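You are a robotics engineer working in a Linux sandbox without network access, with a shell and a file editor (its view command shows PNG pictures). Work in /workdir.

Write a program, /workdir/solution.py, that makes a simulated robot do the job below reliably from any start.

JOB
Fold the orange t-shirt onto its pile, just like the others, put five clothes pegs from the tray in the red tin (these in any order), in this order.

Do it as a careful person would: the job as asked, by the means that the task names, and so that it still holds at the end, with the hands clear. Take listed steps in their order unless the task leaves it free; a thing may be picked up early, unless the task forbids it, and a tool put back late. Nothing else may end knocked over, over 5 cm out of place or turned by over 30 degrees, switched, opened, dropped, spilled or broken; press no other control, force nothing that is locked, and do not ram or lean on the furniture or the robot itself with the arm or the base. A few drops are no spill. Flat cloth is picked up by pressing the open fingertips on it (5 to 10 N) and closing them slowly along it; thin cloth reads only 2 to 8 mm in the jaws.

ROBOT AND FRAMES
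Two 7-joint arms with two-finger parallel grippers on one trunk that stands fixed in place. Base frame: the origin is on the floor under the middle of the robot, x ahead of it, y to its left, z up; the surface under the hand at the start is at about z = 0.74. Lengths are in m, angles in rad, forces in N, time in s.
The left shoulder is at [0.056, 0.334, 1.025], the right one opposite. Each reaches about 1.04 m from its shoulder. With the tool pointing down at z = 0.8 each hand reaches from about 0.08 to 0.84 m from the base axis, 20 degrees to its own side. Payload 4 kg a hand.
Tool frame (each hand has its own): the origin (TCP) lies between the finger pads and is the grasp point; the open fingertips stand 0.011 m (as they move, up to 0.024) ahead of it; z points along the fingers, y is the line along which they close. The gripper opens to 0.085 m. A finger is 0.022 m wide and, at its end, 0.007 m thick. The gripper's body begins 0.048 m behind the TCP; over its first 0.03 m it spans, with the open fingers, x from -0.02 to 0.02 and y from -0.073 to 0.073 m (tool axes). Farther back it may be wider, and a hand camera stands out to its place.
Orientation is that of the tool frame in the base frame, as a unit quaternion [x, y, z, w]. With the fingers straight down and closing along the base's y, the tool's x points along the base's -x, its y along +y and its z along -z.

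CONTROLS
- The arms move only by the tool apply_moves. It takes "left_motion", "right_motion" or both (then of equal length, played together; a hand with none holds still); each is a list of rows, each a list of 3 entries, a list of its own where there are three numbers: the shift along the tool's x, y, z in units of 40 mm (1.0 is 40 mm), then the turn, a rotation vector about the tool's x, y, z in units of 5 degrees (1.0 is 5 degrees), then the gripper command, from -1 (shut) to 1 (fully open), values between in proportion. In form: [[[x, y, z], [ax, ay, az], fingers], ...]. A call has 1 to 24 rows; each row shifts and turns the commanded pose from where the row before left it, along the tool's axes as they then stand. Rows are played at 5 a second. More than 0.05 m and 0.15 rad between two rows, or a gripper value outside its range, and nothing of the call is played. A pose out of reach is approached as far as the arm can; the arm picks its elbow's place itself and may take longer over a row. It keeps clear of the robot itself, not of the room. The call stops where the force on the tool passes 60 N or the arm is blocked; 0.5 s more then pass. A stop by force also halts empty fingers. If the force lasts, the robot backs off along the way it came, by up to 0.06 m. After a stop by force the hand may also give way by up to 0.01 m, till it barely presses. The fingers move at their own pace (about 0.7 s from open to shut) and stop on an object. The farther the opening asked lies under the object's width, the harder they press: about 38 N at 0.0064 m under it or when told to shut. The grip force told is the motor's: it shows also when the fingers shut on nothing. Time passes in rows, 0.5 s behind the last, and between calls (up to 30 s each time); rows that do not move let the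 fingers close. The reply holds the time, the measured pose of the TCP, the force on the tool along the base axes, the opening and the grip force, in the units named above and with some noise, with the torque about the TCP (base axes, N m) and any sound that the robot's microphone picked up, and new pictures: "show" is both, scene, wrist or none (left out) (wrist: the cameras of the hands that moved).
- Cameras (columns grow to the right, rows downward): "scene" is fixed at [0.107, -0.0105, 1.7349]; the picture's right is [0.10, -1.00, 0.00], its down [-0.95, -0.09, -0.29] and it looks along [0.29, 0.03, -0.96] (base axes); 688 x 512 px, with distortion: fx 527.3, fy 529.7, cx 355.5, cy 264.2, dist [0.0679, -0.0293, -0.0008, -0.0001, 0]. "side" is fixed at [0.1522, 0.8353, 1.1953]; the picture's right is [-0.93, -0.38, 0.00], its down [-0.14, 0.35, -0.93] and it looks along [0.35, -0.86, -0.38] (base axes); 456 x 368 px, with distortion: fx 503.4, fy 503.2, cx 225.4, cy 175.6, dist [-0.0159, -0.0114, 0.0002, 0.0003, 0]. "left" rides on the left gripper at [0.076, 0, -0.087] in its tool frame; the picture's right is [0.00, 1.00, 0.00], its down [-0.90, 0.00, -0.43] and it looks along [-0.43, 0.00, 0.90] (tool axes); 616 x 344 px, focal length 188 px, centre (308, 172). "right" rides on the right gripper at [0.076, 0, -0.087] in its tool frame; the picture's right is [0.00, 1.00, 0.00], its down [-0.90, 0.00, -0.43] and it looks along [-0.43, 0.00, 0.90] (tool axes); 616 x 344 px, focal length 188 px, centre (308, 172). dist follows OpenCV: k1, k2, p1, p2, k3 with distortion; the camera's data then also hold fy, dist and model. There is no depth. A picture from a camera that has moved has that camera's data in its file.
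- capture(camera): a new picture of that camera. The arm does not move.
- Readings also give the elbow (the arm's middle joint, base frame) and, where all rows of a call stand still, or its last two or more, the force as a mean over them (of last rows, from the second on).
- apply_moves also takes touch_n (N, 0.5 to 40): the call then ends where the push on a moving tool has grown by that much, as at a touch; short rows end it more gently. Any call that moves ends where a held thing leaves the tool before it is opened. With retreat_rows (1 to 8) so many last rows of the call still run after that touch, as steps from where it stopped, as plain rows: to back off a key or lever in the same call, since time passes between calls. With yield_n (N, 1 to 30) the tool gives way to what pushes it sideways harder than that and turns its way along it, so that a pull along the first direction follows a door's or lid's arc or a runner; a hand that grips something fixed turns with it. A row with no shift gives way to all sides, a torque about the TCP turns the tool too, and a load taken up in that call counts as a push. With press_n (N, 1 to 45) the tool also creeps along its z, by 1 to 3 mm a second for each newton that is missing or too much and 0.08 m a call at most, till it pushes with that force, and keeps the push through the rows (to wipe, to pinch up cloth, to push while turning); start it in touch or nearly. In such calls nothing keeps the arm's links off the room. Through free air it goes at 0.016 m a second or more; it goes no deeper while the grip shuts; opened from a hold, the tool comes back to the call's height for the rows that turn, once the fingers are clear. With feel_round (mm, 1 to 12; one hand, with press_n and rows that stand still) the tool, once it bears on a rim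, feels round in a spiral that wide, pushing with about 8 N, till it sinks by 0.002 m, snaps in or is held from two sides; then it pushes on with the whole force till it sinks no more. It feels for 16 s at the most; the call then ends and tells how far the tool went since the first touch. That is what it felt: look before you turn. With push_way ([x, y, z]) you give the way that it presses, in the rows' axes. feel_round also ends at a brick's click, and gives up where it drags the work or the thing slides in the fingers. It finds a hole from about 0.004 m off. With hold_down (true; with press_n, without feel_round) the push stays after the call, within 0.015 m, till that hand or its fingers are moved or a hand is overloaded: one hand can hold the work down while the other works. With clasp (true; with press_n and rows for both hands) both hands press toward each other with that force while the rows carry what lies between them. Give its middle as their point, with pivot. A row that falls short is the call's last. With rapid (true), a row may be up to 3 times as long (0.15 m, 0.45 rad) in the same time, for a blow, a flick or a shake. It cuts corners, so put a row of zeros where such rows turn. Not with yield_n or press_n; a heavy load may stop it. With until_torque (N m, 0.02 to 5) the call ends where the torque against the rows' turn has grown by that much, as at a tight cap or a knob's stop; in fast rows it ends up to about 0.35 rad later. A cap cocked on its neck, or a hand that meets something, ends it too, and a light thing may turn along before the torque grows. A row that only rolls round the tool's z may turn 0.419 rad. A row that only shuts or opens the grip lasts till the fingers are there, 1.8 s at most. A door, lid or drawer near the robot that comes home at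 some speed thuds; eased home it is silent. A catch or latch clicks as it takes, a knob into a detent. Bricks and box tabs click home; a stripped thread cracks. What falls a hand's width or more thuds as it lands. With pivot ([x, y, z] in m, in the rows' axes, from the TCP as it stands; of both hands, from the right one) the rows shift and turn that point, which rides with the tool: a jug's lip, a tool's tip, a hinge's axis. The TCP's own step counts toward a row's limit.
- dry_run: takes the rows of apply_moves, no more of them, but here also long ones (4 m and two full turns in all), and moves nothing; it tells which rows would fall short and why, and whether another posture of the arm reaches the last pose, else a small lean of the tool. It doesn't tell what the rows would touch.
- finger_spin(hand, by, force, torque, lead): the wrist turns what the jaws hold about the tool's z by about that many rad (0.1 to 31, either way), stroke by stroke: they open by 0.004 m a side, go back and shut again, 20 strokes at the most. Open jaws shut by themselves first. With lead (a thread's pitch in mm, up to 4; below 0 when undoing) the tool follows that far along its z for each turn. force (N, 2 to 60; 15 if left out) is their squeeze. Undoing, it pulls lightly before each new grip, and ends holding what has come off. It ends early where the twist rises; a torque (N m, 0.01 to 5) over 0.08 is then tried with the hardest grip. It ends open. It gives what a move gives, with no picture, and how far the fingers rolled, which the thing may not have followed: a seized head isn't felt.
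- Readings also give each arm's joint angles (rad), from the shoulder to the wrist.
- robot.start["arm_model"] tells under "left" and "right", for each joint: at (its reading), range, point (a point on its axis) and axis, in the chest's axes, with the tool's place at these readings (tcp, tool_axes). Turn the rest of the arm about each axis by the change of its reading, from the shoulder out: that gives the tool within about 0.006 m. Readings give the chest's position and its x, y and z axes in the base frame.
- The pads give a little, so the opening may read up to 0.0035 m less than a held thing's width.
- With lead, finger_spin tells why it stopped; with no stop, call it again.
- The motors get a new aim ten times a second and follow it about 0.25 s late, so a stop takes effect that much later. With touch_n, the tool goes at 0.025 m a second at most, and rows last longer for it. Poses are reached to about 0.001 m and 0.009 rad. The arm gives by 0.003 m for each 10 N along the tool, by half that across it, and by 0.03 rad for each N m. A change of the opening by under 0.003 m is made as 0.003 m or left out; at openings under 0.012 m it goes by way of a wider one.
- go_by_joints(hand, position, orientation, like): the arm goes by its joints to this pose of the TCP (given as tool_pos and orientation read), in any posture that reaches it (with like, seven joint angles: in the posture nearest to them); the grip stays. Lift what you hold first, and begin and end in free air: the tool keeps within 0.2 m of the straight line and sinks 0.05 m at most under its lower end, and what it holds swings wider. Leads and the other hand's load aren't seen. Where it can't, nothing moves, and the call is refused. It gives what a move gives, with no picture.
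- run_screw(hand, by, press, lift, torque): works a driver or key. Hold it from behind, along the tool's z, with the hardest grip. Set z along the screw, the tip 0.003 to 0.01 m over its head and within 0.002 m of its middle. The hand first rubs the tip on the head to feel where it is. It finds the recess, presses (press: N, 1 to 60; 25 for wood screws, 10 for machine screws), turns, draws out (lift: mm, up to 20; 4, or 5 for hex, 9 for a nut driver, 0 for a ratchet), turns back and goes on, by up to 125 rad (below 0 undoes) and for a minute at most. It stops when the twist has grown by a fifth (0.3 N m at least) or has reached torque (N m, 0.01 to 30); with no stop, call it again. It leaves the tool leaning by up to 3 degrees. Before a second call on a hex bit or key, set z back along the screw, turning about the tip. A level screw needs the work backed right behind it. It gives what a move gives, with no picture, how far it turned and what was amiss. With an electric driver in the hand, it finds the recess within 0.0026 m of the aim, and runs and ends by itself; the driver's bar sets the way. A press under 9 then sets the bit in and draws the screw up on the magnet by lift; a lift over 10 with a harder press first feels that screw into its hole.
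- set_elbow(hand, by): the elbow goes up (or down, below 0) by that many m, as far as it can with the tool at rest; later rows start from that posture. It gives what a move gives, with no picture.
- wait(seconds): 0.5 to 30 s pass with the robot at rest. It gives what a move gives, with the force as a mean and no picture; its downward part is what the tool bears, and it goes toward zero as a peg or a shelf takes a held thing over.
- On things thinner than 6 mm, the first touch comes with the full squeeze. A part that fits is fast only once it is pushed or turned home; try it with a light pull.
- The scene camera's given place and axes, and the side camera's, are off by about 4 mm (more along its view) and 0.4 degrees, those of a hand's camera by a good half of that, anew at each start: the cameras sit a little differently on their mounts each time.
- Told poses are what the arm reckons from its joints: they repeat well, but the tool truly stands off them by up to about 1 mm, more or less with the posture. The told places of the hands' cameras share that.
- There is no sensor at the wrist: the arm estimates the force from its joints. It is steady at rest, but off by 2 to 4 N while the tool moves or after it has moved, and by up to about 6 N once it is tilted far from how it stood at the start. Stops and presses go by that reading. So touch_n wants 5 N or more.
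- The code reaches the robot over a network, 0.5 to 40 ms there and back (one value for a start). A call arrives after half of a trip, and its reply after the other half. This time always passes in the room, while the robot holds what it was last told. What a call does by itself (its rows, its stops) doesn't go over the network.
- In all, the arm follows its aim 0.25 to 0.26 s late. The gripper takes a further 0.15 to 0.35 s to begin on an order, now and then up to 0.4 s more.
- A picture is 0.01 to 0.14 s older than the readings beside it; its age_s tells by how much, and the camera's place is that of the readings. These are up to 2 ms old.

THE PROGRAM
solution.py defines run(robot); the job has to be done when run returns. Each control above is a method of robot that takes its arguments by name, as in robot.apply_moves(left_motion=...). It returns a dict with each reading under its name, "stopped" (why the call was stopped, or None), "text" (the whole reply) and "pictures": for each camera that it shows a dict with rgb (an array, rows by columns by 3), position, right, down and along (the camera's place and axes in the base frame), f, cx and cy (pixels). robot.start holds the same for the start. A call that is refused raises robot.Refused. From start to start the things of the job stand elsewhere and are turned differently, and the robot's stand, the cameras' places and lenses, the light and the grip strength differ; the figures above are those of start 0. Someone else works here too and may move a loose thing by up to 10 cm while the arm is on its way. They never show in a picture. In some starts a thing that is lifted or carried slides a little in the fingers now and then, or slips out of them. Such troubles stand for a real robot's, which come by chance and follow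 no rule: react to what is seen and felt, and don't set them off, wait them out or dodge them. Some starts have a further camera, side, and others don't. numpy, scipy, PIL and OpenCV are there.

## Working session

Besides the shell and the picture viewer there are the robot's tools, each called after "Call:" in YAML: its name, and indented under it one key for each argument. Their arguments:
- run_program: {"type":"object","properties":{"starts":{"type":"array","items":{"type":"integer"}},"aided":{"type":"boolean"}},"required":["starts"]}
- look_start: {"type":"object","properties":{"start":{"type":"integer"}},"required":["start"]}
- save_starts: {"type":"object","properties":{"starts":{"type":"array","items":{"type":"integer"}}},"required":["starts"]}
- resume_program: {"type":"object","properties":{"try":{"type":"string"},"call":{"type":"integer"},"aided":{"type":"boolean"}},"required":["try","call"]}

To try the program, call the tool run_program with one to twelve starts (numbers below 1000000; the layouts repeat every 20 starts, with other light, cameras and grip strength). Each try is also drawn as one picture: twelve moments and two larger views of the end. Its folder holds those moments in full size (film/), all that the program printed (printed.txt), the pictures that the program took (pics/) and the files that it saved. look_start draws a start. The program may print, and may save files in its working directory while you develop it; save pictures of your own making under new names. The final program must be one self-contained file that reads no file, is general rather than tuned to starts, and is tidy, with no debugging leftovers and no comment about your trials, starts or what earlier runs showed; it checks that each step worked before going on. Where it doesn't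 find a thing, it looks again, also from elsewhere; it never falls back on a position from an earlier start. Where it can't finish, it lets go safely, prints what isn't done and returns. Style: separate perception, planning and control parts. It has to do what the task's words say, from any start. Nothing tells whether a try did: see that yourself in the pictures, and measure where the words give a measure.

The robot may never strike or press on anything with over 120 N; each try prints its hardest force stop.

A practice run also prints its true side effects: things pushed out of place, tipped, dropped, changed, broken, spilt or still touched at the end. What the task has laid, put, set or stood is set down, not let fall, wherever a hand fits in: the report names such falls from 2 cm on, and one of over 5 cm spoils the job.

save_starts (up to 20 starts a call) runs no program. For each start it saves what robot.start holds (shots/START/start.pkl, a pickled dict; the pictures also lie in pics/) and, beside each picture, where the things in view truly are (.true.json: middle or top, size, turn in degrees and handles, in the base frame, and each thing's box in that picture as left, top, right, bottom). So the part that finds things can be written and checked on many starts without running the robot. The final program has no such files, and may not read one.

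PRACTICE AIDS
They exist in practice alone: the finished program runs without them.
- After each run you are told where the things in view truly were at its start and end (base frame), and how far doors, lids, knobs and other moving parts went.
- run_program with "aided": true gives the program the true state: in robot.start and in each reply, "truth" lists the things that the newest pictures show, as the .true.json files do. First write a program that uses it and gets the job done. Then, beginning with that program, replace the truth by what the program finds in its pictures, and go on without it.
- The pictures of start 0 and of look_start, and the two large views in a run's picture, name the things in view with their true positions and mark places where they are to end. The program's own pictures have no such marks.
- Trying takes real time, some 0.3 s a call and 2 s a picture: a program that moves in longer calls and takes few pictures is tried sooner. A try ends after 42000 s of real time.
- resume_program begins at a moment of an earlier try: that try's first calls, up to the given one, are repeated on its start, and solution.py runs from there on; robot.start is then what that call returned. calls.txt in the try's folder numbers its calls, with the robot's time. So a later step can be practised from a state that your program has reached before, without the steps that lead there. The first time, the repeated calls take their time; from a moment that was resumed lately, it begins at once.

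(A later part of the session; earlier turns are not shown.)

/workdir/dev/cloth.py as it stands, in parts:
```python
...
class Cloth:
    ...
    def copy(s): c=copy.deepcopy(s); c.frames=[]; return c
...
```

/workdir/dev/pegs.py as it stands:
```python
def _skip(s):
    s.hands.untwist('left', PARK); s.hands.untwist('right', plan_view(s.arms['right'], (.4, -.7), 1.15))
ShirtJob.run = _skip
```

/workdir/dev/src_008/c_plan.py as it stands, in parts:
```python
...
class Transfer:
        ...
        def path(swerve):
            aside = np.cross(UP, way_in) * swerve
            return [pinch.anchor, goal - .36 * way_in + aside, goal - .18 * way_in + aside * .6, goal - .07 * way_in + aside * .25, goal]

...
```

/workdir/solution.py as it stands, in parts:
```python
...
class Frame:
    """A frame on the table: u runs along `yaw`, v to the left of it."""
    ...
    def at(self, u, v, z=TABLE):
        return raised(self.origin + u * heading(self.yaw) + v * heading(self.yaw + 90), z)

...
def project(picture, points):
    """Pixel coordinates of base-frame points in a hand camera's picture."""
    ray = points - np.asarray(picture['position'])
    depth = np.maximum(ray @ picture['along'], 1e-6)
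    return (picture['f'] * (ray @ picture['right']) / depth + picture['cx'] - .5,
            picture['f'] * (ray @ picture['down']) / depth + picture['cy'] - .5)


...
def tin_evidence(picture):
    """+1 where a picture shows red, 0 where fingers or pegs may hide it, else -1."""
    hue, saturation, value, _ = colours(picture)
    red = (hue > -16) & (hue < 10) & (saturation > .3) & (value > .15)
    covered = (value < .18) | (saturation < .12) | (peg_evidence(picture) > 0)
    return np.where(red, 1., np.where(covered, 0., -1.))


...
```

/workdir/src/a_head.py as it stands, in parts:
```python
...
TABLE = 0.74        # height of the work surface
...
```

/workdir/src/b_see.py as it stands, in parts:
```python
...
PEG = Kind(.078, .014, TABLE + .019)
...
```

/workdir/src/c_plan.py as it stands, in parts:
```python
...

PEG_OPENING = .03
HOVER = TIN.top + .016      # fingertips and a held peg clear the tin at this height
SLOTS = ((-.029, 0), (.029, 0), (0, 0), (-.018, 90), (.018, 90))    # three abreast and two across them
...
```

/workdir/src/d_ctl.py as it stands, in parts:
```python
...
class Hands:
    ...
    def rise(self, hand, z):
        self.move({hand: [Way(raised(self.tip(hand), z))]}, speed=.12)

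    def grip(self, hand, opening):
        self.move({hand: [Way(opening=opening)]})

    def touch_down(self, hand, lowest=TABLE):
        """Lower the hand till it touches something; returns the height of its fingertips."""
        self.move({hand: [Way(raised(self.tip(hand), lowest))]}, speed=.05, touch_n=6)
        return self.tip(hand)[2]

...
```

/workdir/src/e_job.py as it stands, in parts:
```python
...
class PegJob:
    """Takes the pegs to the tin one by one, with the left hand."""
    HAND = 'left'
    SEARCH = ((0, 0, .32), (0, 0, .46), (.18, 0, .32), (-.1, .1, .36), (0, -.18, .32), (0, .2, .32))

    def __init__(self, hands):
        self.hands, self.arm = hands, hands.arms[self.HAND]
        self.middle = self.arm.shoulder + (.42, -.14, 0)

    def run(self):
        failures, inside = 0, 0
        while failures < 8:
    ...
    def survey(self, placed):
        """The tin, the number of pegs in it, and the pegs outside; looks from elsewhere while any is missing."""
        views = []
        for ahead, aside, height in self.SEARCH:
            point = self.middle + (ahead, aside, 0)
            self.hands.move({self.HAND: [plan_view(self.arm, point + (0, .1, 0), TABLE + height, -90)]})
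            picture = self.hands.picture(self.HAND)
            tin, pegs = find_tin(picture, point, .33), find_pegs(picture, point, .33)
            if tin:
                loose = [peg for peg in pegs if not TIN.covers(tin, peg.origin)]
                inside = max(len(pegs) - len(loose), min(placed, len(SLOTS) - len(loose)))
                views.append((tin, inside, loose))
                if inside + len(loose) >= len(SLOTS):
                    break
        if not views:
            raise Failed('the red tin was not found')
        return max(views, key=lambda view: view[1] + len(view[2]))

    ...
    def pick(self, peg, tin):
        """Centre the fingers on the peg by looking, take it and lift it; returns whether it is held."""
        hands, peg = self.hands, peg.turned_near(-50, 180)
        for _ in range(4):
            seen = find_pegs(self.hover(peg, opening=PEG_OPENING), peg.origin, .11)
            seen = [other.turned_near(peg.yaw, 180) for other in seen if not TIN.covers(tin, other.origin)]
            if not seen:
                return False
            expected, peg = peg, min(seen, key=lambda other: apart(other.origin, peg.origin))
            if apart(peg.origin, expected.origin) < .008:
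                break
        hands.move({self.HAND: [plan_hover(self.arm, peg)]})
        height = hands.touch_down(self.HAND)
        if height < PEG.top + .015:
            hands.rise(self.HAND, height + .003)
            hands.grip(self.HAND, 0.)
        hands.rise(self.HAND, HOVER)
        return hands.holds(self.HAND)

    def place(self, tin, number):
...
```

Call:
run_program:
  starts: [1,4,7,8]
  aided: true

```text
start 1: the program ran to its end; ended at 130 s after 87 calls; force stops 0; side effects: none; picture: runs/010_start1/film.png
truly, at the start (base frame, m): orange t-shirt middle [0.65, -0.2, 0.742], its own corners (two of the hem, then the upper outer ends) [[0.283, -0.449, 0.742], [0.283, 0.049, 0.742], [0.832, 0.162, 0.741], [0.832, -0.562, 0.741]], the middle of its top edge [0.963, -0.2, 0.742], 100% lying open; clothes peg middle [0.505, 0.19, 0.752], turned -84.0 degrees; peg tin top [0.358, 0.191, 0.744], turned -63.0 degrees; clothes peg middle [0.625, 0.197, 0.752], turned -82.0 degrees; clothes peg middle [0.665, 0.199, 0.752], turned -90.0 degrees; clothes peg middle [0.585, 0.195, 0.752], turned -85.0 degrees; clothes peg middle [0.545, 0.192, 0.752], turned -91.0 degrees; red tin middle [0.358, 0.191, 0.762], turned -63.0 degrees; tray middle [0.585, 0.195, 0.748], turned -87.0 degrees
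truly, at the end (base frame, m): orange t-shirt middle [0.65, -0.2, 0.742], its own corners (two of the hem, then the upper outer ends) [[0.283, -0.449, 0.742], [0.283, 0.049, 0.742], [0.832, 0.162, 0.741], [0.832, -0.562, 0.741]], the middle of its top edge [0.963, -0.2, 0.742], 100% lying open; clothes peg middle [0.326, 0.17, 0.752], turned -64.0 degrees; peg tin top [0.357, 0.19, 0.744], turned -63.0 degrees; clothes peg middle [0.388, 0.198, 0.752], turned -64.0 degrees; clothes peg middle [0.358, 0.183, 0.752], turned -64.0 degrees; clothes peg middle [0.374, 0.176, 0.768], turned 26.0 degrees; clothes peg middle [0.358, 0.206, 0.768], turned 27.0 degrees; tray middle [0.584, 0.195, 0.748], turned -87.0 degrees; red tin middle [0.357, 0.19, 0.762], turned -63.0 degrees; folded orange t-shirt middle [0.461, -0.624, 0.769], turned -90.0 degrees; folded orange t-shirt middle [0.455, -0.63, 0.75], turned -93.0 degrees

start 4: the program ran to its end; ended at 124 s after 91 calls; force stops 0; side effects: none; picture: runs/010_start4/film.png
truly, at the start (base frame, m): orange t-shirt middle [0.65, -0.25, 0.742], its own corners (two of the hem, then the upper outer ends) [[0.283, -0.499, 0.742], [0.283, -0.001, 0.742], [0.832, 0.112, 0.741], [0.832, -0.612, 0.741]], the middle of its top edge [0.963, -0.25, 0.742], 100% lying open; clothes peg middle [0.622, 0.123, 0.752], turned -105.0 degrees; peg tin top [0.336, 0.106, 0.744], turned -102.0 degrees; clothes peg middle [0.582, 0.131, 0.752], turned -97.0 degrees; clothes peg middle [0.465, 0.156, 0.752], turned -99.0 degrees; clothes peg middle [0.543, 0.14, 0.752], turned -100.0 degrees; clothes peg middle [0.504, 0.148, 0.752], turned -106.0 degrees; tray middle [0.543, 0.14, 0.748], turned -102.0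 degrees; red tin middle [0.336, 0.106, 0.762], turned -102.0 degrees
truly, at the end (base frame, m): orange t-shirt middle [0.65, -0.25, 0.742], its own corners (two of the hem, then the upper outer ends) [[0.283, -0.499, 0.742], [0.283, -0.001, 0.742], [0.832, 0.112, 0.741], [0.832, -0.612, 0.741]], the middle of its top edge [0.963, -0.25, 0.742], 100% lying open; clothes peg middle [0.3, 0.109, 0.752], turned -103.0 degrees; peg tin top [0.336, 0.106, 0.744], turned -102.0 degrees; clothes peg middle [0.365, 0.092, 0.752], turned -102.0 degrees; clothes peg middle [0.333, 0.1, 0.752], turned -103.0 degrees; clothes peg middle [0.338, 0.085, 0.768], turned -12.0 degrees; clothes peg middle [0.349, 0.119, 0.768], turned -12.0 degrees; tray middle [0.543, 0.14, 0.748], turned -102.0 degrees; folded orange t-shirt middle [0.51, -0.745, 0.769], turned -87.0 degrees; folded orange t-shirt middle [0.505, -0.751, 0.75], turned -90.0 degrees; red tin middle [0.336, 0.106, 0.762], turned -102.0 degrees

start 7: the program ran to its end; ended at 117 s after 81 calls; force stops 0; side effects: none; picture: runs/010_start7/film.png
truly, at the start (base frame, m): orange t-shirt middle [0.65, -0.2, 0.742], its own corners (two of the hem, then the upper outer ends) [[0.283, -0.449, 0.742], [0.283, 0.049, 0.742], [0.832, 0.162, 0.741], [0.832, -0.562, 0.741]], the middle of its top edge [0.963, -0.2, 0.742], 100% lying open; clothes peg middle [0.629, 0.166, 0.752], turned -99.0 degrees; peg tin top [0.341, 0.159, 0.744], turned -105.0 degrees; clothes peg middle [0.469, 0.183, 0.752], turned -93.0 degrees; clothes peg middle [0.509, 0.178, 0.752], turned -100.0 degrees; clothes peg middle [0.549, 0.174, 0.752], turned -94.0 degrees; clothes peg middle [0.589, 0.17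, 0.752], turned -91.0 degrees; tray middle [0.549, 0.174, 0.748], turned -96.0 degrees; red tin middle [0.341, 0.159, 0.762], turned -105.0 degrees
truly, at the end (base frame, m): orange t-shirt middle [0.65, -0.2, 0.742], its own corners (two of the hem, then the upper outer ends) [[0.283, -0.449, 0.742], [0.283, 0.049, 0.742], [0.832, 0.162, 0.741], [0.832, -0.562, 0.741]], the middle of its top edge [0.963, -0.2, 0.742], 100% lying open; clothes peg middle [0.311, 0.163, 0.752], turned -105.0 degrees; peg tin top [0.343, 0.158, 0.744], turned -105.0 degrees; clothes peg middle [0.376, 0.145, 0.752], turned -105.0 degrees; clothes peg middle [0.344, 0.156, 0.752], turned -105.0 degrees; clothes peg middle [0.346, 0.141, 0.768], turned -15.0 degrees; clothes peg middle [0.354, 0.176, 0.768], turned -16.0 degrees; tray middle [0.55, 0.174, 0.748], turned -96.0 degrees; folded orange t-shirt middle [0.48, -0.661, 0.769], turned -79.0 degrees; red tin middle [0.343, 0.158, 0.762], turned -105.0 degrees; folded orange t-shirt middle [0.475, -0.668, 0.75], turned -82.0 degrees

start 8: the program ran to its end; ended at 132 s after 95 calls; force stops 0; side effects: none; picture: runs/010_start8/film.png
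truly, at the start (base frame, m): orange t-shirt middle [0.6, -0.1, 0.742], its own corners (two of the hem, then the upper outer ends) [[0.233, -0.349, 0.742], [0.233, 0.149, 0.742], [0.782, 0.262, 0.741], [0.782, -0.462, 0.741]], the middle of its top edge [0.913, -0.1, 0.742], 100% lying open; clothes peg middle [0.609, 0.31, 0.752], turned -82.0 degrees; peg tin top [0.291, 0.273, 0.744], turned -106.0 degrees; clothes peg middle [0.492, 0.288, 0.752], turned -83.0 degrees; clothes peg middle [0.57, 0.303, 0.752], turned -74.0 degrees; clothes peg middle [0.452, 0.28, 0.752], turned -76.0 degrees; clothes peg middle [0.531, 0.295, 0.752], turned -77.0 degrees; tray middle [0.531, 0.295, 0.748], turned -79.0 degrees; red tin middle [0.291, 0.273, 0.762], turned -106.0 degrees
truly, at the end (base frame, m): orange t-shirt middle [0.6, -0.1, 0.742], its own corners (two of the hem, then the upper outer ends) [[0.233, -0.349, 0.742], [0.233, 0.149, 0.742], [0.782, 0.262, 0.741], [0.782, -0.462, 0.741]], the middle of its top edge [0.913, -0.1, 0.742], 100% lying open; clothes peg middle [0.259, 0.268, 0.752], turned -106.0 degrees; peg tin top [0.294, 0.272, 0.744], turned -106.0 degrees; clothes peg middle [0.324, 0.248, 0.752], turned -110.0 degrees; clothes peg middle [0.29, 0.263, 0.752], turned -104.0 degrees; clothes peg middle [0.299, 0.257, 0.768], turned -15.0 degrees; clothes peg middle [0.309, 0.283, 0.768], turned -18.0 degrees; tray middle [0.531, 0.295, 0.748], turned -79.0 degrees; red tin middle [0.294, 0.272, 0.762], turned -106.0 degrees; folded orange t-shirt middle [0.446, -0.543, 0.769], turned -87.0 degrees; folded orange t-shirt middle [0.44, -0.549, 0.75], turned -90.0 degrees
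```

```bash
cd /workdir; cat runs/010_start*/printed.txt; grep -hE "!|MISS" runs/010_start*/log.txt | cut -c1-280 | head -20; sed -n '3,45p' runs/010_start8/log.txt | cut -c1-170; for n in 1 4 7 8; do grep -E "SURVEY" runs/010_start$n/log.txt | tr '\n' ' '; echo; grep "tin #" runs/010_start$n/log.txt | sed 's/.* e //' | tr '\n' ' '; echo; done
```

```text
survey       t=15.8 real=42 | l [0.481, 0.312, 0.927] F=[0.8, 0.9, 1.4] w=0.0853 g=0
   tin #0 1/1 (0.301 0.270 75 e 10 -3 1)
   pegs #0 4/5 (0.492 0.292 -81 e -0 4 2) (0.450 0.283 -78 e -2 3 -2) (0.529 0.301 -78 e -2 6 -1) (0.571 0.307 -72 e 1 4 2)
survey       t=18.0 real=50 | l [0.48, 0.311, 1.069] F=[0.0, 0.9, 0.8] w=0.0853 g=0
   tin #1 1/1 (0.292 0.277 -18 e 1 4 88)
   pegs #1 5/5 (0.569 0.307 -75 e -1 4 -1) (0.450 0.285 -75 e -2 5 1) (0.489 0.296 -81 e -3 8 2) (0.529 0.301 -78 e -2 6 -1) (0.610 0.314 -78 e 1 4 4)
SURVEY inside 0 loose 5
hover        t=20.6 real=58 | l [0.449, 0.285, 0.8] F=[0.0, 1.3, 0.9] w=0.0296 g=0
   pegs #2 4/5 (0.572 0.306 -75 e 2 3 -1) (0.450 0.283 -75 e -2 3 1) (0.491 0.291 -84 e -1 3 -1) (0.530 0.306 -78 e -1 11 -1)
pick         t=21.6 real=61 | l [0.45, 0.284, 0.801] F=[0.9, 0.5, 0.4] w=0.0296 g=0
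touch_down   t=24.6 real=70 | l [0.45, 0.284, 0.749] F=[-1.1, 1.4, 2.1] w=0.0299 g=0
rise         t=25.3 real=72 | l [0.45, 0.284, 0.752] F=[-0.8, 1.0, 0.7] w=0.0296 g=0
grip         t=26.5 real=76 | l [0.45, 0.284, 0.752] F=[-0.8, 0.9, 0.7] w=0.0156 g=28
rise         t=27.6 real=80 | l [0.45, 0.284, 0.801] F=[-0.1, 0.4, -1.0] w=0.0156 g=28
hover        t=29.3 real=87 | l [0.264, 0.286, 0.801] F=[0.5, 1.6, 0.9] w=0.0156 g=29
   tin #3 1/1 (0.288 0.266 -15 e -3 -7 -89)
hover        t=30.6 real=93 | l [0.26, 0.273, 0.801] F=[1.0, 2.5, -0.5] w=0.0156 g=28
   tin #4 1/1 (0.288 0.264 -15 e -3 -9 -89)
place        t=32.0 real=99 | l [0.259, 0.271, 0.801] F=[1.1, 1.9, -0.2] w=0.0156 g=28
touch_down   t=34.7 real=108 | l [0.26, 0.271, 0.754] F=[-0.6, -0.1, 0.6] w=0.0156 g=28
grip         t=35.8 real=112 | l [0.26, 0.272, 0.754] F=[-0.7, 0.1, 0.1] w=0.0237 g=0
rise         t=36.8 real=114 | l [0.259, 0.271, 0.801] F=[-0.5, 1.3, 0.3] w=0.0237 g=0
survey       t=38.7 real=118 | l [0.481, 0.313, 0.927] F=[-0.5, 1.2, 0.6] w=0.0853 g=0
   tin #5 1/1 (0.301 0.270 72 e 10 -3 -2)
   pegs #5 4/5 (0.492 0.292 -81 e -0 4 2) (0.252 0.272 72 e -5 4 -2) (0.531 0.299 -75 e 0 4 2) (0.571 0.307 -72 e 1 4 2)
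survey       t=40.9 real=124 | l [0.48, 0.313, 1.067] F=[-1.0, 1.5, 1.7] w=0.0853 g=0
   tin #6 1/1 (0.296 0.270 72 e 5 -3 -2)
   pegs #6 5/5 (0.569 0.307 -75 e -1 4 -1) (0.529 0.301 -75 e -2 6 2) (0.489 0.290 -84 e -3 2 -1) (0.254 0.270 78 e -3 2 4) (0.608 0.314 -84 e -1 4 -2)
SURVEY inside 1 loose 4
hover        t=43.6 real=131 | l [0.491, 0.289, 0.801] F=[0.7, 1.1, 0.9] w=0.0299 g=0
   pegs #7 4/5 (0.488 0.293 -84 e -4 5 -1) (0.611 0.315 -81 e 2 5 1) (0.534 0.285 -72 e 3 -10 5) (0.566 0.317 -72 e -4 14 2)
pick         t=44.6 real=134 | l [0.488, 0.292, 0.801] F=[0.9, 0.3, 0.3] w=0.0299 g=0
touch_down   t=47.8 real=140 | l [0.488, 0.293, 0.743] F=[-1.2, 1.3, 0.2] w=0.0304 g=0
rise         t=48.5 real=143 | l [0.488, 0.292, 0.746] F=[-1.9, 0.5, -0.2] w=0.0299 g=0
grip         t=49.9 real=146 | l [0.488, 0.293, 0.746] F=[-1.9, 0.5, -0.1] w=0.0156 g=28
rise         t=51.0 real=150 | l [0.488, 0.292, 0.801] F=[0.0, 1.6, -0.6] w=0.0156 g=28
hover        t=52.5 real=154 | l [0.324, 0.262, 0.801] F=[1.5, 0.9, 1.0] w=0.0156 g=27
   tin #8 1/1 (0.287 0.269 75 e -4 -4 1)
hover        t=53.8 real=159 | l [0.315, 0.262, 0.801] F=[-0.4, 2.6, 0.7] w=0.0156 g=28
   tin #9 1/1 (0.286 0.265 -18 e -5 -8 88)
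place        t=55.1 real=164 | l [0.315, 0.257, 0.801] F=[0.9, 1.9, 0.2] w=0.0156 g=28
touch_down   t=58.2 real=177 | l [0.314, 0.257, 0.746] F=[-0.5, 1.1, 0.9] w=0.0156 g=28
grip         t=59.4 real=181 | l [0.314, 0.257, 0.746] F=[-0.1, 1.6, 0.4] w=0.0231 g=0
SURVEY inside 0 loose 5 SURVEY inside 1 loose 4 SURVEY inside 2 loose 3 SURVEY inside 3 loose 2 SURVEY inside 4 loose 1 SURVEY inside 5 loose 0 
-5 -2 0) -1 -4 0) -4 -1 0) 0 -5 0) -1 5 -90) -0 -4 0) -0 -5 0) -1 5 -90) 6 0 0) 6 0 0) -1 5 -90) 7 -1 0) 6 -1 0) -1 5 -90) 
SURVEY inside 0 loose 5 SURVEY inside 1 loose 4 SURVEY inside 2 loose 3 SURVEY inside 3 loose 2 SURVEY inside 4 loose 1 SURVEY inside 5 loose 0 
4 14 0) -2 -3 0) -2 -5 -3) 2 14 0) -2 -3 0) -3 -4 0) 2 14 0) -2 -3 0) -3 -5 0) 2 14 0) 4 -4 0) 5 -3 0) 2 14 0) 4 -4 0) 5 -4 0) 4 14 0) 
SURVEY inside 0 loose 5 SURVEY inside 1 loose 4 SURVEY inside 2 loose 3 SURVEY inside 3 loose 2 SURVEY inside 4 loose 1 SURVEY inside 5 loose 0 
4 1 0) 2 -1 0) 4 1 0) 2 -2 0) 4 2 0) 1 0 0) 4 2 0) 4 1 0) 4 2 0) 4 1 0) 4 -0 0) 
SURVEY inside 0 loose 5 SURVEY inside 1 loose 4 SURVEY inside 2 loose 3 SURVEY inside 3 loose 2 SURVEY inside 4 loose 1 SURVEY inside 5 loose 0 
10 -3 1) 1 4 88) -3 -7 -89) -3 -9 -89) 10 -3 -2) 5 -3 -2) -4 -4 1) -5 -8 88) 9 -4 -2) 0 -2 -2) -3 -4 1) 9 -4 1) 0 -2 1) 3 5 -89) 9 -4 1) 2 -2 1) 4 -5 -2) 9 -4 1) 
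```

```bash
cd /workdir && for n in 1 4 7 8; do grep -A1 -E "^pick|^place" runs/010_start$n/log.txt | grep touch | sed -E 's/.*l \[[^,]*,[^,]*, ([0-9.]*)\].*/\1/' | tr '\n' ' '; echo; done; python3 - <<'E'
import pickle,cv2,numpy as np,glob
fs=sorted(glob.glob('/workdir/runs/010_start8/snap_*_peg.pkl')); ims=[pickle.load(open(fs[i],'rb'))['left']['rgb'][...,::-1] for i in (0,2,4,len(fs)-3,len(fs)-2,len(fs)-1)]
cv2.imwrite('/tmp/a.jpg',np.vstack([np.hstack(ims[i:i+2]) for i in (0,2,4)]))
E
```

```text
0.754 0.757 0.744 0.747 0.744 0.746 0.744 0.763 0.749 0.769 
0.75 0.752 0.743 0.747 0.743 0.746 0.744 0.762 0.749 0.768 
0.75 0.752 0.744 0.747 0.743 0.746 0.744 0.763 0.75 0.769 
0.749 0.754 0.743 0.746 0.743 0.747 0.743 0.767 0.748 0.772 
```

View /tmp/a.jpg

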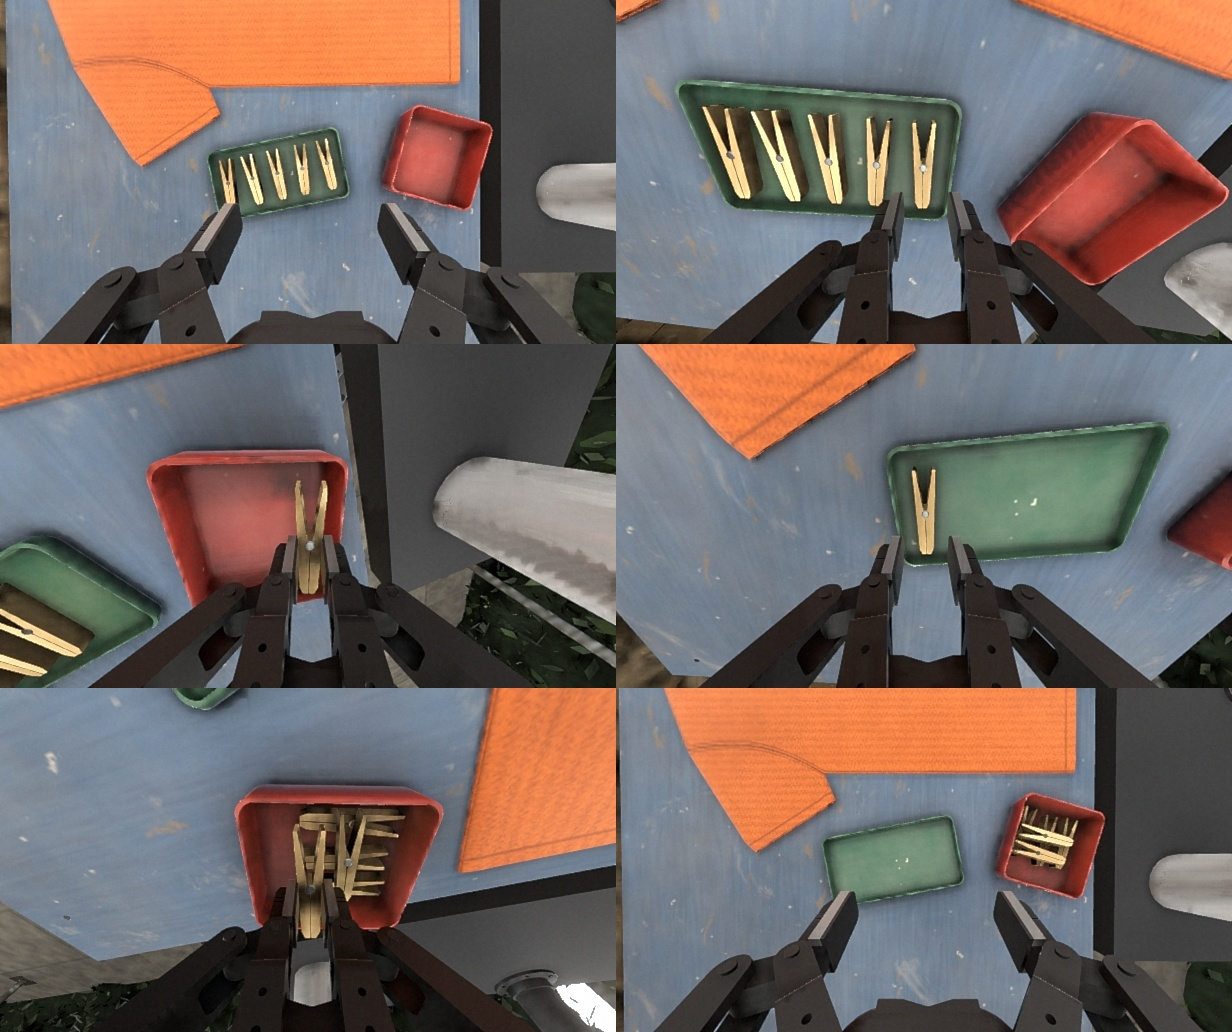

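```bash
cd /workdir && python3 - <<'E'
s=open('src/e_job.py').read()
s=s.replace('''        height = hands.touch_down(self.HAND)
        if height < PEG.top + .015:
''','''        height = hands.touch_down(self.HAND)
        if TABLE + .007 < height < PEG.top:     # a finger stands on a wall or a neighbour
            hands.rise(self.HAND, height + .002)
            hands.grip(self.HAND, PEG.width + .007)
            height = hands.touch_down(self.HAND)
        if height < PEG.top + .015:
''')
s=s.replace("SEARCH = ((0, 0, .32), (0, 0, .46), (.18, 0, .32), (-.1, .1, .36), (0, -.18, .32), (0, .2, .32))","SEARCH = ((0, 0, .34), (0, 0, .46), (.18, 0, .34), (-.1, .1, .38), (0, -.18, .34), (0, .18, .34))").replace("point + (0, .1, 0)","point + (0, .14, 0)")
open('src/e_job.py','w').write(s)
s=open('src/c_plan.py').read()
s=s.replace("PEG_OPENING = .03\n","PEG_OPENING = .028\n")
open('src/c_plan.py','w').write(s)
E
dev/build.sh dev/hooks.py dev/pegs.py
```

```text
(no output)
```

Call:
run_program:
  starts: [22,25,29,31,32,33,35,36,38,46]
  aided: true

```text
start 22: the program ran to its end; ended at 125 s after 84 calls; force stops 0; side effects: none; picture: runs/011_start22/film.png
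truly, at the start (base frame, m): orange t-shirt middle [0.6, -0.2, 0.742], its own corners (two of the hem, then the upper outer ends) [[0.233, -0.449, 0.742], [0.233, 0.049, 0.742], [0.782, 0.162, 0.741], [0.782, -0.562, 0.741]], the middle of its top edge [0.913, -0.2, 0.742], 100% lying open; clothes peg middle [0.482, 0.202, 0.752], turned -87.0 degrees; peg tin top [0.357, 0.234, 0.744], turned -78.0 degrees; clothes peg middle [0.602, 0.202, 0.752], turned -85.0 degrees; clothes peg middle [0.642, 0.202, 0.752], turned -93.0 degrees; clothes peg middle [0.522, 0.202, 0.752], turned -94.0 degrees; clothes peg middle [0.562, 0.202, 0.752], turned -88.0 degrees; tray middle [0.562, 0.202, 0.748], turned -90.0 degrees; red tin middle [0.357, 0.234, 0.762], turned -78.0 degrees
truly, at the end (base frame, m): orange t-shirt middle [0.6, -0.2, 0.742], its own corners (two of the hem, then the upper outer ends) [[0.233, -0.449, 0.742], [0.233, 0.049, 0.742], [0.782, 0.162, 0.741], [0.782, -0.562, 0.741]], the middle of its top edge [0.913, -0.2, 0.742], 100% lying open; clothes peg middle [0.319, 0.216, 0.752], turned -75.0 degrees; peg tin top [0.354, 0.234, 0.744], turned -78.0 degrees; clothes peg middle [0.385, 0.232, 0.752], turned -78.0 degrees; clothes peg middle [0.353, 0.222, 0.752], turned -78.0 degrees; clothes peg middle [0.364, 0.214, 0.768], turned 12.0 degrees; clothes peg middle [0.36, 0.249, 0.768], turned 14.0 degrees; red tin middle [0.354, 0.234, 0.762], turned -78.0 degrees; tray middle [0.556, 0.202, 0.748], turned -90.0 degrees; folded orange t-shirt middle [0.481, -0.701, 0.769], turned -87.0 degrees; folded orange t-shirt middle [0.475, -0.708, 0.75], turned -90.0 degrees

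start 25: the program ran to its end; ended at 135 s after 92 calls; force stops 0; side effects: none; picture: runs/011_start25/film.png
truly, at the start (base frame, m): orange t-shirt middle [0.6, -0.2, 0.742], its own corners (two of the hem, then the upper outer ends) [[0.233, -0.449, 0.742], [0.233, 0.049, 0.742], [0.782, 0.162, 0.741], [0.782, -0.562, 0.741]], the middle of its top edge [0.913, -0.2, 0.742], 100% lying open; clothes peg middle [0.537, 0.134, 0.752], turned -77.0 degrees; peg tin top [0.29, 0.174, 0.744], turned -92.0 degrees; clothes peg middle [0.498, 0.128, 0.752], turned -80.0 degrees; clothes peg middle [0.458, 0.122, 0.752], turned -86.0 degrees; clothes peg middle [0.419, 0.116, 0.752], turned -79.0 degrees; clothes peg middle [0.577, 0.139, 0.752], turned -85.0 degrees; tray middle [0.498, 0.128, 0.748], turned -82.0 degrees; red tin middle [0.29, 0.174, 0.762], turned -92.0 degrees
truly, at the end (base frame, m): orange t-shirt middle [0.6, -0.2, 0.742], its own corners (two of the hem, then the upper outer ends) [[0.233, -0.449, 0.742], [0.233, 0.049, 0.742], [0.782, 0.162, 0.741], [0.782, -0.562, 0.741]], the middle of its top edge [0.913, -0.2, 0.742], 100% lying open; clothes peg middle [0.254, 0.168, 0.752], turned -89.0 degrees; peg tin top [0.288, 0.174, 0.744], turned -92.0 degrees; clothes peg middle [0.322, 0.167, 0.752], turned -94.0 degrees; clothes peg middle [0.287, 0.17, 0.752], turned -90.0 degrees; clothes peg middle [0.293, 0.152, 0.768], turned -1.0 degrees; clothes peg middle [0.293, 0.19, 0.768], turned -1.0 degrees; folded orange t-shirt middle [0.417, -0.653, 0.769], turned -85.0 degrees; folded orange t-shirt middle [0.412, -0.659, 0.75], turned -88.0 degrees; tray middle [0.5, 0.128, 0.748], turned -82.0 degrees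; red tin middle [0.288, 0.174, 0.762], turned -92.0 degrees

start 29: the program ran to its end; ended at 133 s after 92 calls; force stops 0; side effects: none; picture: runs/011_start29/film.png
truly, at the start (base frame, m): orange t-shirt middle [0.6, -0.2, 0.742], its own corners (two of the hem, then the upper outer ends) [[0.233, -0.449, 0.742], [0.233, 0.049, 0.742], [0.782, 0.162, 0.741], [0.782, -0.562, 0.741]], the middle of its top edge [0.913, -0.2, 0.742], 100% lying open; clothes peg middle [0.452, 0.162, 0.752], turned -103.0 degrees; peg tin top [0.292, 0.192, 0.744], turned -96.0 degrees; clothes peg middle [0.571, 0.145, 0.752], turned -102.0 degrees; clothes peg middle [0.492, 0.156, 0.752], turned -97.0 degrees; clothes peg middle [0.412, 0.168, 0.752], turned -96.0 degrees; clothes peg middle [0.531, 0.151, 0.752], turned -94.0 degrees; tray middle [0.492, 0.156, 0.748], turned -99.0 degrees; red tin middle [0.292, 0.192, 0.762], turned -96.0 degrees
truly, at the end (base frame, m): orange t-shirt middle [0.6, -0.2, 0.742], its own corners (two of the hem, then the upper outer ends) [[0.233, -0.449, 0.742], [0.233, 0.049, 0.742], [0.782, 0.162, 0.741], [0.782, -0.562, 0.741]], the middle of its top edge [0.913, -0.2, 0.742], 100% lying open; clothes peg middle [0.255, 0.174, 0.752], turned -89.0 degrees; peg tin top [0.292, 0.191, 0.744], turned -96.0 degrees; clothes peg middle [0.323, 0.171, 0.752], turned -98.0 degrees; clothes peg middle [0.288, 0.173, 0.752], turned -96.0 degrees; clothes peg middle [0.3, 0.169, 0.768], turned -7.0 degrees; clothes peg middle [0.302, 0.224, 0.752], turned -5.0 degrees; folded orange t-shirt middle [0.468, -0.681, 0.769], turned -91.0 degrees; folded orange t-shirt middle [0.463, -0.687, 0.75], turned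 -93.0 degrees; tray middle [0.492, 0.156, 0.748], turned -99.0 degrees; red tin middle [0.292, 0.191, 0.762], turned -96.0 degrees

start 31: the program ran to its end; ended at 140 s after 97 calls; force stops 0; side effects: none; picture: runs/011_start31/film.png
truly, at the start (base frame, m): orange t-shirt middle [0.6, -0.2, 0.742], its own corners (two of the hem, then the upper outer ends) [[0.233, -0.449, 0.742], [0.233, 0.049, 0.742], [0.782, 0.162, 0.741], [0.782, -0.562, 0.741]], the middle of its top edge [0.913, -0.2, 0.742], 100% lying open; clothes peg middle [0.538, 0.182, 0.752], turned -89.0 degrees; peg tin top [0.294, 0.151, 0.744], turned -74.0 degrees; clothes peg middle [0.578, 0.179, 0.752], turned -97.0 degrees; clothes peg middle [0.459, 0.187, 0.752], turned -98.0 degrees; clothes peg middle [0.498, 0.184, 0.752], turned -92.0 degrees; clothes peg middle [0.419, 0.19, 0.752], turned -91.0 degrees; tray middle [0.498, 0.184, 0.748], turned -94.0 degrees; red tin middle [0.294, 0.151, 0.762], turned -74.0 degrees
truly, at the end (base frame, m): orange t-shirt middle [0.6, -0.2, 0.742], its own corners (two of the hem, then the upper outer ends) [[0.233, -0.449, 0.742], [0.233, 0.049, 0.742], [0.782, 0.162, 0.741], [0.782, -0.562, 0.741]], the middle of its top edge [0.913, -0.2, 0.742], 100% lying open; clothes peg middle [0.263, 0.135, 0.752], turned -72.0 degrees; peg tin top [0.294, 0.151, 0.744], turned -74.0 degrees; clothes peg middle [0.328, 0.155, 0.752], turned -76.0 degrees; clothes peg middle [0.295, 0.146, 0.752], turned -74.0 degrees; clothes peg middle [0.301, 0.135, 0.768], turned 15.0 degrees; clothes peg middle [0.293, 0.17, 0.768], turned 15.0 degrees; folded orange t-shirt middle [0.424, -0.666, 0.769], turned -95.0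 degrees; tray middle [0.502, 0.184, 0.748], turned -94.0 degrees; folded orange t-shirt middle [0.418, -0.672, 0.75], turned -97.0 degrees; red tin middle [0.294, 0.151, 0.762], turned -74.0 degrees

start 32: the program ran to its end; ended at 136 s after 95 calls; force stops 0; side effects: none; picture: runs/011_start32/film.png
truly, at the start (base frame, m): orange t-shirt middle [0.6, -0.2, 0.742], its own corners (two of the hem, then the upper outer ends) [[0.233, -0.449, 0.742], [0.233, 0.049, 0.742], [0.782, 0.162, 0.741], [0.782, -0.562, 0.741]], the middle of its top edge [0.913, -0.2, 0.742], 100% lying open; clothes peg middle [0.558, 0.203, 0.752], turned -82.0 degrees; peg tin top [0.325, 0.166, 0.744], turned -86.0 degrees; clothes peg middle [0.518, 0.201, 0.752], turned -85.0 degrees; clothes peg middle [0.598, 0.206, 0.752], turned -90.0 degrees; clothes peg middle [0.439, 0.196, 0.752], turned -84.0 degrees; clothes peg middle [0.478, 0.199, 0.752], turned -91.0 degrees; tray middle [0.518, 0.201, 0.748], turned -87.0 degrees; red tin middle [0.325, 0.166, 0.762], turned -86.0 degrees
truly, at the end (base frame, m): orange t-shirt middle [0.6, -0.2, 0.742], its own corners (two of the hem, then the upper outer ends) [[0.233, -0.449, 0.742], [0.233, 0.049, 0.742], [0.782, 0.162, 0.741], [0.782, -0.562, 0.741]], the middle of its top edge [0.913, -0.2, 0.742], 100% lying open; clothes peg middle [0.293, 0.158, 0.752], turned -88.0 degrees; peg tin top [0.325, 0.166, 0.744], turned -86.0 degrees; clothes peg middle [0.361, 0.161, 0.752], turned -86.0 degrees; clothes peg middle [0.327, 0.159, 0.752], turned -86.0 degrees; clothes peg middle [0.334, 0.149, 0.768], turned 3.0 degrees; clothes peg middle [0.332, 0.183, 0.768], turned 3.0 degrees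; tray middle [0.52, 0.201, 0.748], turned -87.0 degrees; folded orange t-shirt middle [0.503, -0.704, 0.769], turned -87.0 degrees; folded orange t-shirt middle [0.498, -0.71, 0.75], turned -90.0 degrees; red tin middle [0.325, 0.166, 0.762], turned -86.0 degrees

start 33: the program ran to its end; ended at 137 s after 97 calls; force stops 0; side effects: none; picture: runs/011_start33/film.png
truly, at the start (base frame, m): orange t-shirt middle [0.6, -0.2, 0.742], its own corners (two of the hem, then the upper outer ends) [[0.233, -0.449, 0.742], [0.233, 0.049, 0.742], [0.782, 0.162, 0.741], [0.782, -0.562, 0.741]], the middle of its top edge [0.913, -0.2, 0.742], 100% lying open; clothes peg middle [0.508, 0.159, 0.752], turned -96.0 degrees; peg tin top [0.302, 0.129, 0.744], turned -93.0 degrees; clothes peg middle [0.429, 0.169, 0.752], turned -95.0 degrees; clothes peg middle [0.548, 0.153, 0.752], turned -93.0 degrees; clothes peg middle [0.588, 0.148, 0.752], turned -101.0 degrees; clothes peg middle [0.469, 0.164, 0.752], turned -102.0 degrees; tray middle [0.508, 0.159, 0.748], turned -98.0 degrees; red tin middle [0.302, 0.129, 0.762], turned -93.0 degrees
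truly, at the end (base frame, m): orange t-shirt middle [0.6, -0.2, 0.742], its own corners (two of the hem, then the upper outer ends) [[0.233, -0.449, 0.742], [0.233, 0.049, 0.742], [0.782, 0.162, 0.741], [0.782, -0.562, 0.741]], the middle of its top edge [0.913, -0.2, 0.742], 100% lying open; clothes peg middle [0.265, 0.125, 0.752], turned -93.0 degrees; peg tin top [0.301, 0.129, 0.744], turned -93.0 degrees; clothes peg middle [0.332, 0.121, 0.752], turned -93.0 degrees; clothes peg middle [0.299, 0.125, 0.752], turned -94.0 degrees; clothes peg middle [0.305, 0.109, 0.768], turned -3.0 degrees; clothes peg middle [0.308, 0.145, 0.768], turned -4.0 degrees; folded orange t-shirt middle [0.446, -0.675, 0.769], turned -85.0 degrees; folded orange t-shirt middle [0.441, -0.681, 0.75], turned -88.0 degrees; tray middle [0.507, 0.159, 0.748], turned -98.0 degrees; red tin middle [0.301, 0.129, 0.762], turned -93.0 degrees

start 35: the program ran to its end; ended at 132 s after 90 calls; force stops 0; side effects: none; picture: runs/011_start35/film.png
truly, at the start (base frame, m): orange t-shirt middle [0.6, -0.15, 0.742], its own corners (two of the hem, then the upper outer ends) [[0.233, -0.399, 0.742], [0.233, 0.099, 0.742], [0.782, 0.212, 0.741], [0.782, -0.512, 0.741]], the middle of its top edge [0.913, -0.15, 0.742], 100% lying open; clothes peg middle [0.602, 0.236, 0.752], turned -93.0 degrees; peg tin top [0.303, 0.204, 0.744], turned -114.0 degrees; clothes peg middle [0.482, 0.236, 0.752], turned -94.0 degrees; clothes peg middle [0.562, 0.236, 0.752], turned -85.0 degrees; clothes peg middle [0.522, 0.236, 0.752], turned -88.0 degrees; clothes peg middle [0.442, 0.236, 0.752], turned -87.0 degrees; tray middle [0.522, 0.236, 0.748], turned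 -90.0 degrees; red tin middle [0.303, 0.204, 0.762], turned -114.0 degrees
truly, at the end (base frame, m): orange t-shirt middle [0.6, -0.15, 0.742], its own corners (two of the hem, then the upper outer ends) [[0.233, -0.399, 0.742], [0.233, 0.099, 0.742], [0.782, 0.212, 0.741], [0.782, -0.512, 0.741]], the middle of its top edge [0.913, -0.15, 0.742], 100% lying open; clothes peg middle [0.274, 0.213, 0.752], turned -114.0 degrees; peg tin top [0.304, 0.204, 0.744], turned -114.0 degrees; clothes peg middle [0.336, 0.186, 0.752], turned -113.0 degrees; clothes peg middle [0.304, 0.2, 0.752], turned -113.0 degrees; clothes peg middle [0.304, 0.185, 0.768], turned -24.0 degrees; clothes peg middle [0.318, 0.218, 0.768], turned -24.0 degrees; tray middle [0.522, 0.236, 0.748], turned -90.0 degrees; folded orange t-shirt middle [0.504, -0.659, 0.769], turned -80.0 degrees; folded orange t-shirt middle [0.5, -0.665, 0.75], turned -83.0 degrees; red tin middle [0.304, 0.204, 0.762], turned -114.0 degrees

start 36: the program ran to its end; ended at 143 s after 99 calls; force stops 0; side effects: none; picture: runs/011_start36/film.png
truly, at the start (base frame, m): orange t-shirt middle [0.65, -0.25, 0.742], its own corners (two of the hem, then the upper outer ends) [[0.283, -0.499, 0.742], [0.283, -0.001, 0.742], [0.832, 0.112, 0.741], [0.832, -0.612, 0.741]], the middle of its top edge [0.963, -0.25, 0.742], 100% lying open; clothes peg middle [0.613, 0.159, 0.752], turned -76.0 degrees; peg tin top [0.337, 0.098, 0.744], turned -93.0 degrees; clothes peg middle [0.494, 0.14, 0.752], turned -78.0 degrees; clothes peg middle [0.652, 0.166, 0.752], turned -84.0 degrees; clothes peg middle [0.573, 0.153, 0.752], turned -79.0 degrees; clothes peg middle [0.534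, 0.146, 0.752], turned -85.0 degrees; tray middle [0.573, 0.153, 0.748], turned -81.0 degrees; red tin middle [0.337, 0.098, 0.762], turned -93.0 degrees
truly, at the end (base frame, m): orange t-shirt middle [0.65, -0.25, 0.742], its own corners (two of the hem, then the upper outer ends) [[0.283, -0.499, 0.742], [0.283, -0.001, 0.742], [0.832, 0.112, 0.741], [0.832, -0.612, 0.741]], the middle of its top edge [0.963, -0.25, 0.742], 100% lying open; clothes peg middle [0.302, 0.089, 0.752], turned -90.0 degrees; peg tin top [0.337, 0.098, 0.744], turned -93.0 degrees; clothes peg middle [0.369, 0.086, 0.752], turned -95.0 degrees; clothes peg middle [0.336, 0.089, 0.752], turned -93.0 degrees; clothes peg middle [0.347, 0.079, 0.768], turned -3.0 degrees; clothes peg middle [0.349, 0.114, 0.768], turned -4.0 degrees; folded orange t-shirt middle [0.5, -0.739, 0.769], turned -84.0 degrees; folded orange t-shirt middle [0.495, -0.745, 0.75], turned -87.0 degrees; tray middle [0.578, 0.153, 0.748], turned -81.0 degrees; red tin middle [0.337, 0.098, 0.762], turned -93.0 degrees

start 38: the program ran to its end; ended at 135 s after 87 calls; force stops 0; side effects: none; picture: runs/011_start38/film.png
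truly, at the start (base frame, m): orange t-shirt middle [0.7, -0.15, 0.742], its own corners (two of the hem, then the upper outer ends) [[0.333, -0.399, 0.742], [0.333, 0.099, 0.742], [0.882, 0.212, 0.741], [0.882, -0.512, 0.741]], the middle of its top edge [1.013, -0.15, 0.742], 100% lying open; clothes peg middle [0.705, 0.257, 0.752], turned -85.0 degrees; peg tin top [0.424, 0.183, 0.744], turned -92.0 degrees; clothes peg middle [0.625, 0.257, 0.752], turned -94.0 degrees; clothes peg middle [0.665, 0.257, 0.752], turned -88.0 degrees; clothes peg middle [0.745, 0.257, 0.752], turned -93.0 degrees; clothes peg middle [0.585, 0.257, 0.752], turned -87.0 degrees; red tin middle [0.424, 0.183, 0.762], turned -92.0 degrees; tray middle [0.665, 0.257, 0.748], turned -90.0 degrees
truly, at the end (base frame, m): orange t-shirt middle [0.7, -0.15, 0.742], its own corners (two of the hem, then the upper outer ends) [[0.333, -0.399, 0.742], [0.333, 0.099, 0.742], [0.882, 0.212, 0.741], [0.882, -0.512, 0.741]], the middle of its top edge [1.013, -0.15, 0.742], 100% lying open; clothes peg middle [0.389, 0.179, 0.752], turned -90.0 degrees; peg tin top [0.423, 0.183, 0.744], turned -92.0 degrees; clothes peg middle [0.456, 0.176, 0.752], turned -94.0 degrees; clothes peg middle [0.423, 0.177, 0.752], turned -93.0 degrees; clothes peg middle [0.43, 0.163, 0.768], turned -3.0 degrees; clothes peg middle [0.431, 0.201, 0.768], turned -4.0 degrees; red tin middle [0.423, 0.183, 0.762], turned -92.0 degrees; tray middle [0.671, 0.257, 0.748], turned -90.0 degrees; folded orange t-shirt middle [0.507, -0.592, 0.769], turned -89.0 degrees; folded orange t-shirt middle [0.502, -0.598, 0.75], turned -92.0 degrees

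start 46: the program ran to its end; ended at 128 s after 87 calls; force stops 0; side effects: none; picture: runs/011_start46/film.png
truly, at the start (base frame, m): orange t-shirt middle [0.7, -0.1, 0.742], its own corners (two of the hem, then the upper outer ends) [[0.333, -0.349, 0.742], [0.333, 0.149, 0.742], [0.882, 0.262, 0.741], [0.883, -0.462, 0.741]], the middle of its top edge [1.013, -0.1, 0.742], 100% lying open; clothes peg middle [0.556, 0.224, 0.752], turned -97.0 degrees; peg tin top [0.387, 0.238, 0.744], turned -99.0 degrees; clothes peg middle [0.596, 0.221, 0.752], turned -91.0 degrees; clothes peg middle [0.516, 0.226, 0.752], turned -90.0 degrees; clothes peg middle [0.676, 0.217, 0.752], turned -96.0 degrees; clothes peg middle [0.636, 0.219, 0.752], turned -88.0 degrees; red tin middle [0.387, 0.238, 0.762], turned -99.0 degrees; tray middle [0.596, 0.221, 0.748], turned -93.0 degrees
truly, at the end (base frame, m): orange t-shirt middle [0.7, -0.1, 0.742], its own corners (two of the hem, then the upper outer ends) [[0.333, -0.349, 0.742], [0.333, 0.149, 0.742], [0.882, 0.262, 0.741], [0.883, -0.462, 0.741]], the middle of its top edge [1.013, -0.1, 0.742], 100% lying open; clothes peg middle [0.352, 0.238, 0.752], turned -100.0 degrees; peg tin top [0.387, 0.238, 0.744], turned -99.0 degrees; clothes peg middle [0.419, 0.226, 0.752], turned -99.0 degrees; clothes peg middle [0.386, 0.232, 0.752], turned -100.0 degrees; clothes peg middle [0.392, 0.217, 0.768], turned -9.0 degrees; clothes peg middle [0.398, 0.253, 0.768], turned -10.0 degrees; red tin middle [0.387, 0.238, 0.762], turned -99.0 degrees; tray middle [0.596, 0.221, 0.748], turned -93.0 degrees; folded orange t-shirt middle [0.561, -0.604, 0.769], turned -75.0 degrees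; folded orange t-shirt middle [0.558, -0.611, 0.75], turned -78.0 degrees
```

```bash
cd /workdir && cat runs/011_start*/printed.txt; grep -hE "!|MISS" runs/011_start*/log.txt | cut -c1-280 | head -10; for r in runs/011_start*; do echo -n "${r##*start}: "; grep -B1 -E "^rise" $r/log.txt | grep touch | sed -E 's/.*l \[[^,]*,[^,]*, 0([0-9.]*)\].*/\1/' | tr '\n' ' '; grep -B1 "^place" $r/log.txt | grep "tin #" | sed 's/.* e //' | tr '\n' ' '; echo; done; grep -E "tin #" runs/011_start29/log.txt | head -8; python3 - <<'E'
import pickle,cv2,numpy as np,glob,sys,os
sys.path.insert(0,'/workdir'); os.chdir('/tmp')
from solution import *
fs=sorted(glob.glob('/workdir/runs/011_start29/snap_*_peg.pkl')); ims=[]
for i in (2,3):
    p=pickle.load(open(fs[i],'rb'))['left']; e=tin_evidence(p); im=p['rgb'][...,::-1].copy(); f=Frame(np.array([.292,.192,.74]),-96)
    c,r=project(p,np.array([f.at(u*.065,v*.06,.785) for u,v in((1,1),(1,-1),(-1,-1),(-1,1))])); cv2.polylines(im,[np.c_[c,r].round().astype('i4')],True,(0,255,0))
    ims.append(np.hstack([im,np.repeat(((e+1)*127).astype('u1')[...,None],3,2)]))
cv2.imwrite('/tmp/a.jpg',np.vstack(ims))
E
```

```text
22: .75 .744 .743 .744 .744 .743 -3 -5 3) -1 -4 0) -2 -6 0) 4 -3 0) 5 -3 0) 
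25: .75 .75 .744 .744 .744 .744 -4 -4 2) -0 -3 -1) -1 -2 2) 3 -3 2) 4 -2 2) 
29: .75 .75 .744 .744 .744 .744 -2 -12 -87) -4 -11 87) -3 -12 -90) 4 -5 0) 3 4 -90) 
31: .749 .744 .744 .744 .743 .749 .744 0 -4 2) 1 -3 -1) 1 -3 -1) 2 1 -1) 2 2 -1) 
32: .75 .744 .744 .744 .744 .75 .744 2 -6 -1) 1 -6 -1) 1 -7 -1) 6 1 -1) 7 -0 -1) 
33: .75 .744 .744 .744 .744 .75 .744 -2 -3 0) -2 -3 0) -1 -2 0) 3 -2 0) 4 -2 0) 
35: .744 .743 .743 .743 .75 .744 0 0 0) 1 0 0) 1 0 0) 3 -1 0) 2 -1 0) 
36: .75 .745 .744 .745 .744 .75 .745 1 -3 0) -0 -3 0) -0 -3 0) 3 -0 0) 3 -1 0) 
38: .749 .743 .743 .743 .743 .749 .743 -2 1 2) -0 1 -1) -1 1 -1) 1 -0 -1) 2 1 -1) 
46: .75 .744 .744 .744 .744 .75 .744 -1 -4 0) -1 -5 0) -1 -5 0) 4 -3 0) 5 -3 0) 
   tin #0 1/1 (0.294 0.204 -6 e 2 12 -90)
   tin #2 1/1 (0.290 0.183 -6 e -2 -9 -90)
   tin #3 1/1 (0.290 0.180 -3 e -2 -12 -87)
   tin #4 1/1 (0.290 0.182 -9 e -2 -10 87)
   tin #6 1/1 (0.288 0.181 -9 e -4 -11 87)
   tin #7 1/1 (0.290 0.182 -9 e -2 -10 87)
   tin #9 1/1 (0.289 0.180 -6 e -3 -12 -90)
   tin #10 1/1 (0.290 0.182 -9 e -2 -10 87)
```

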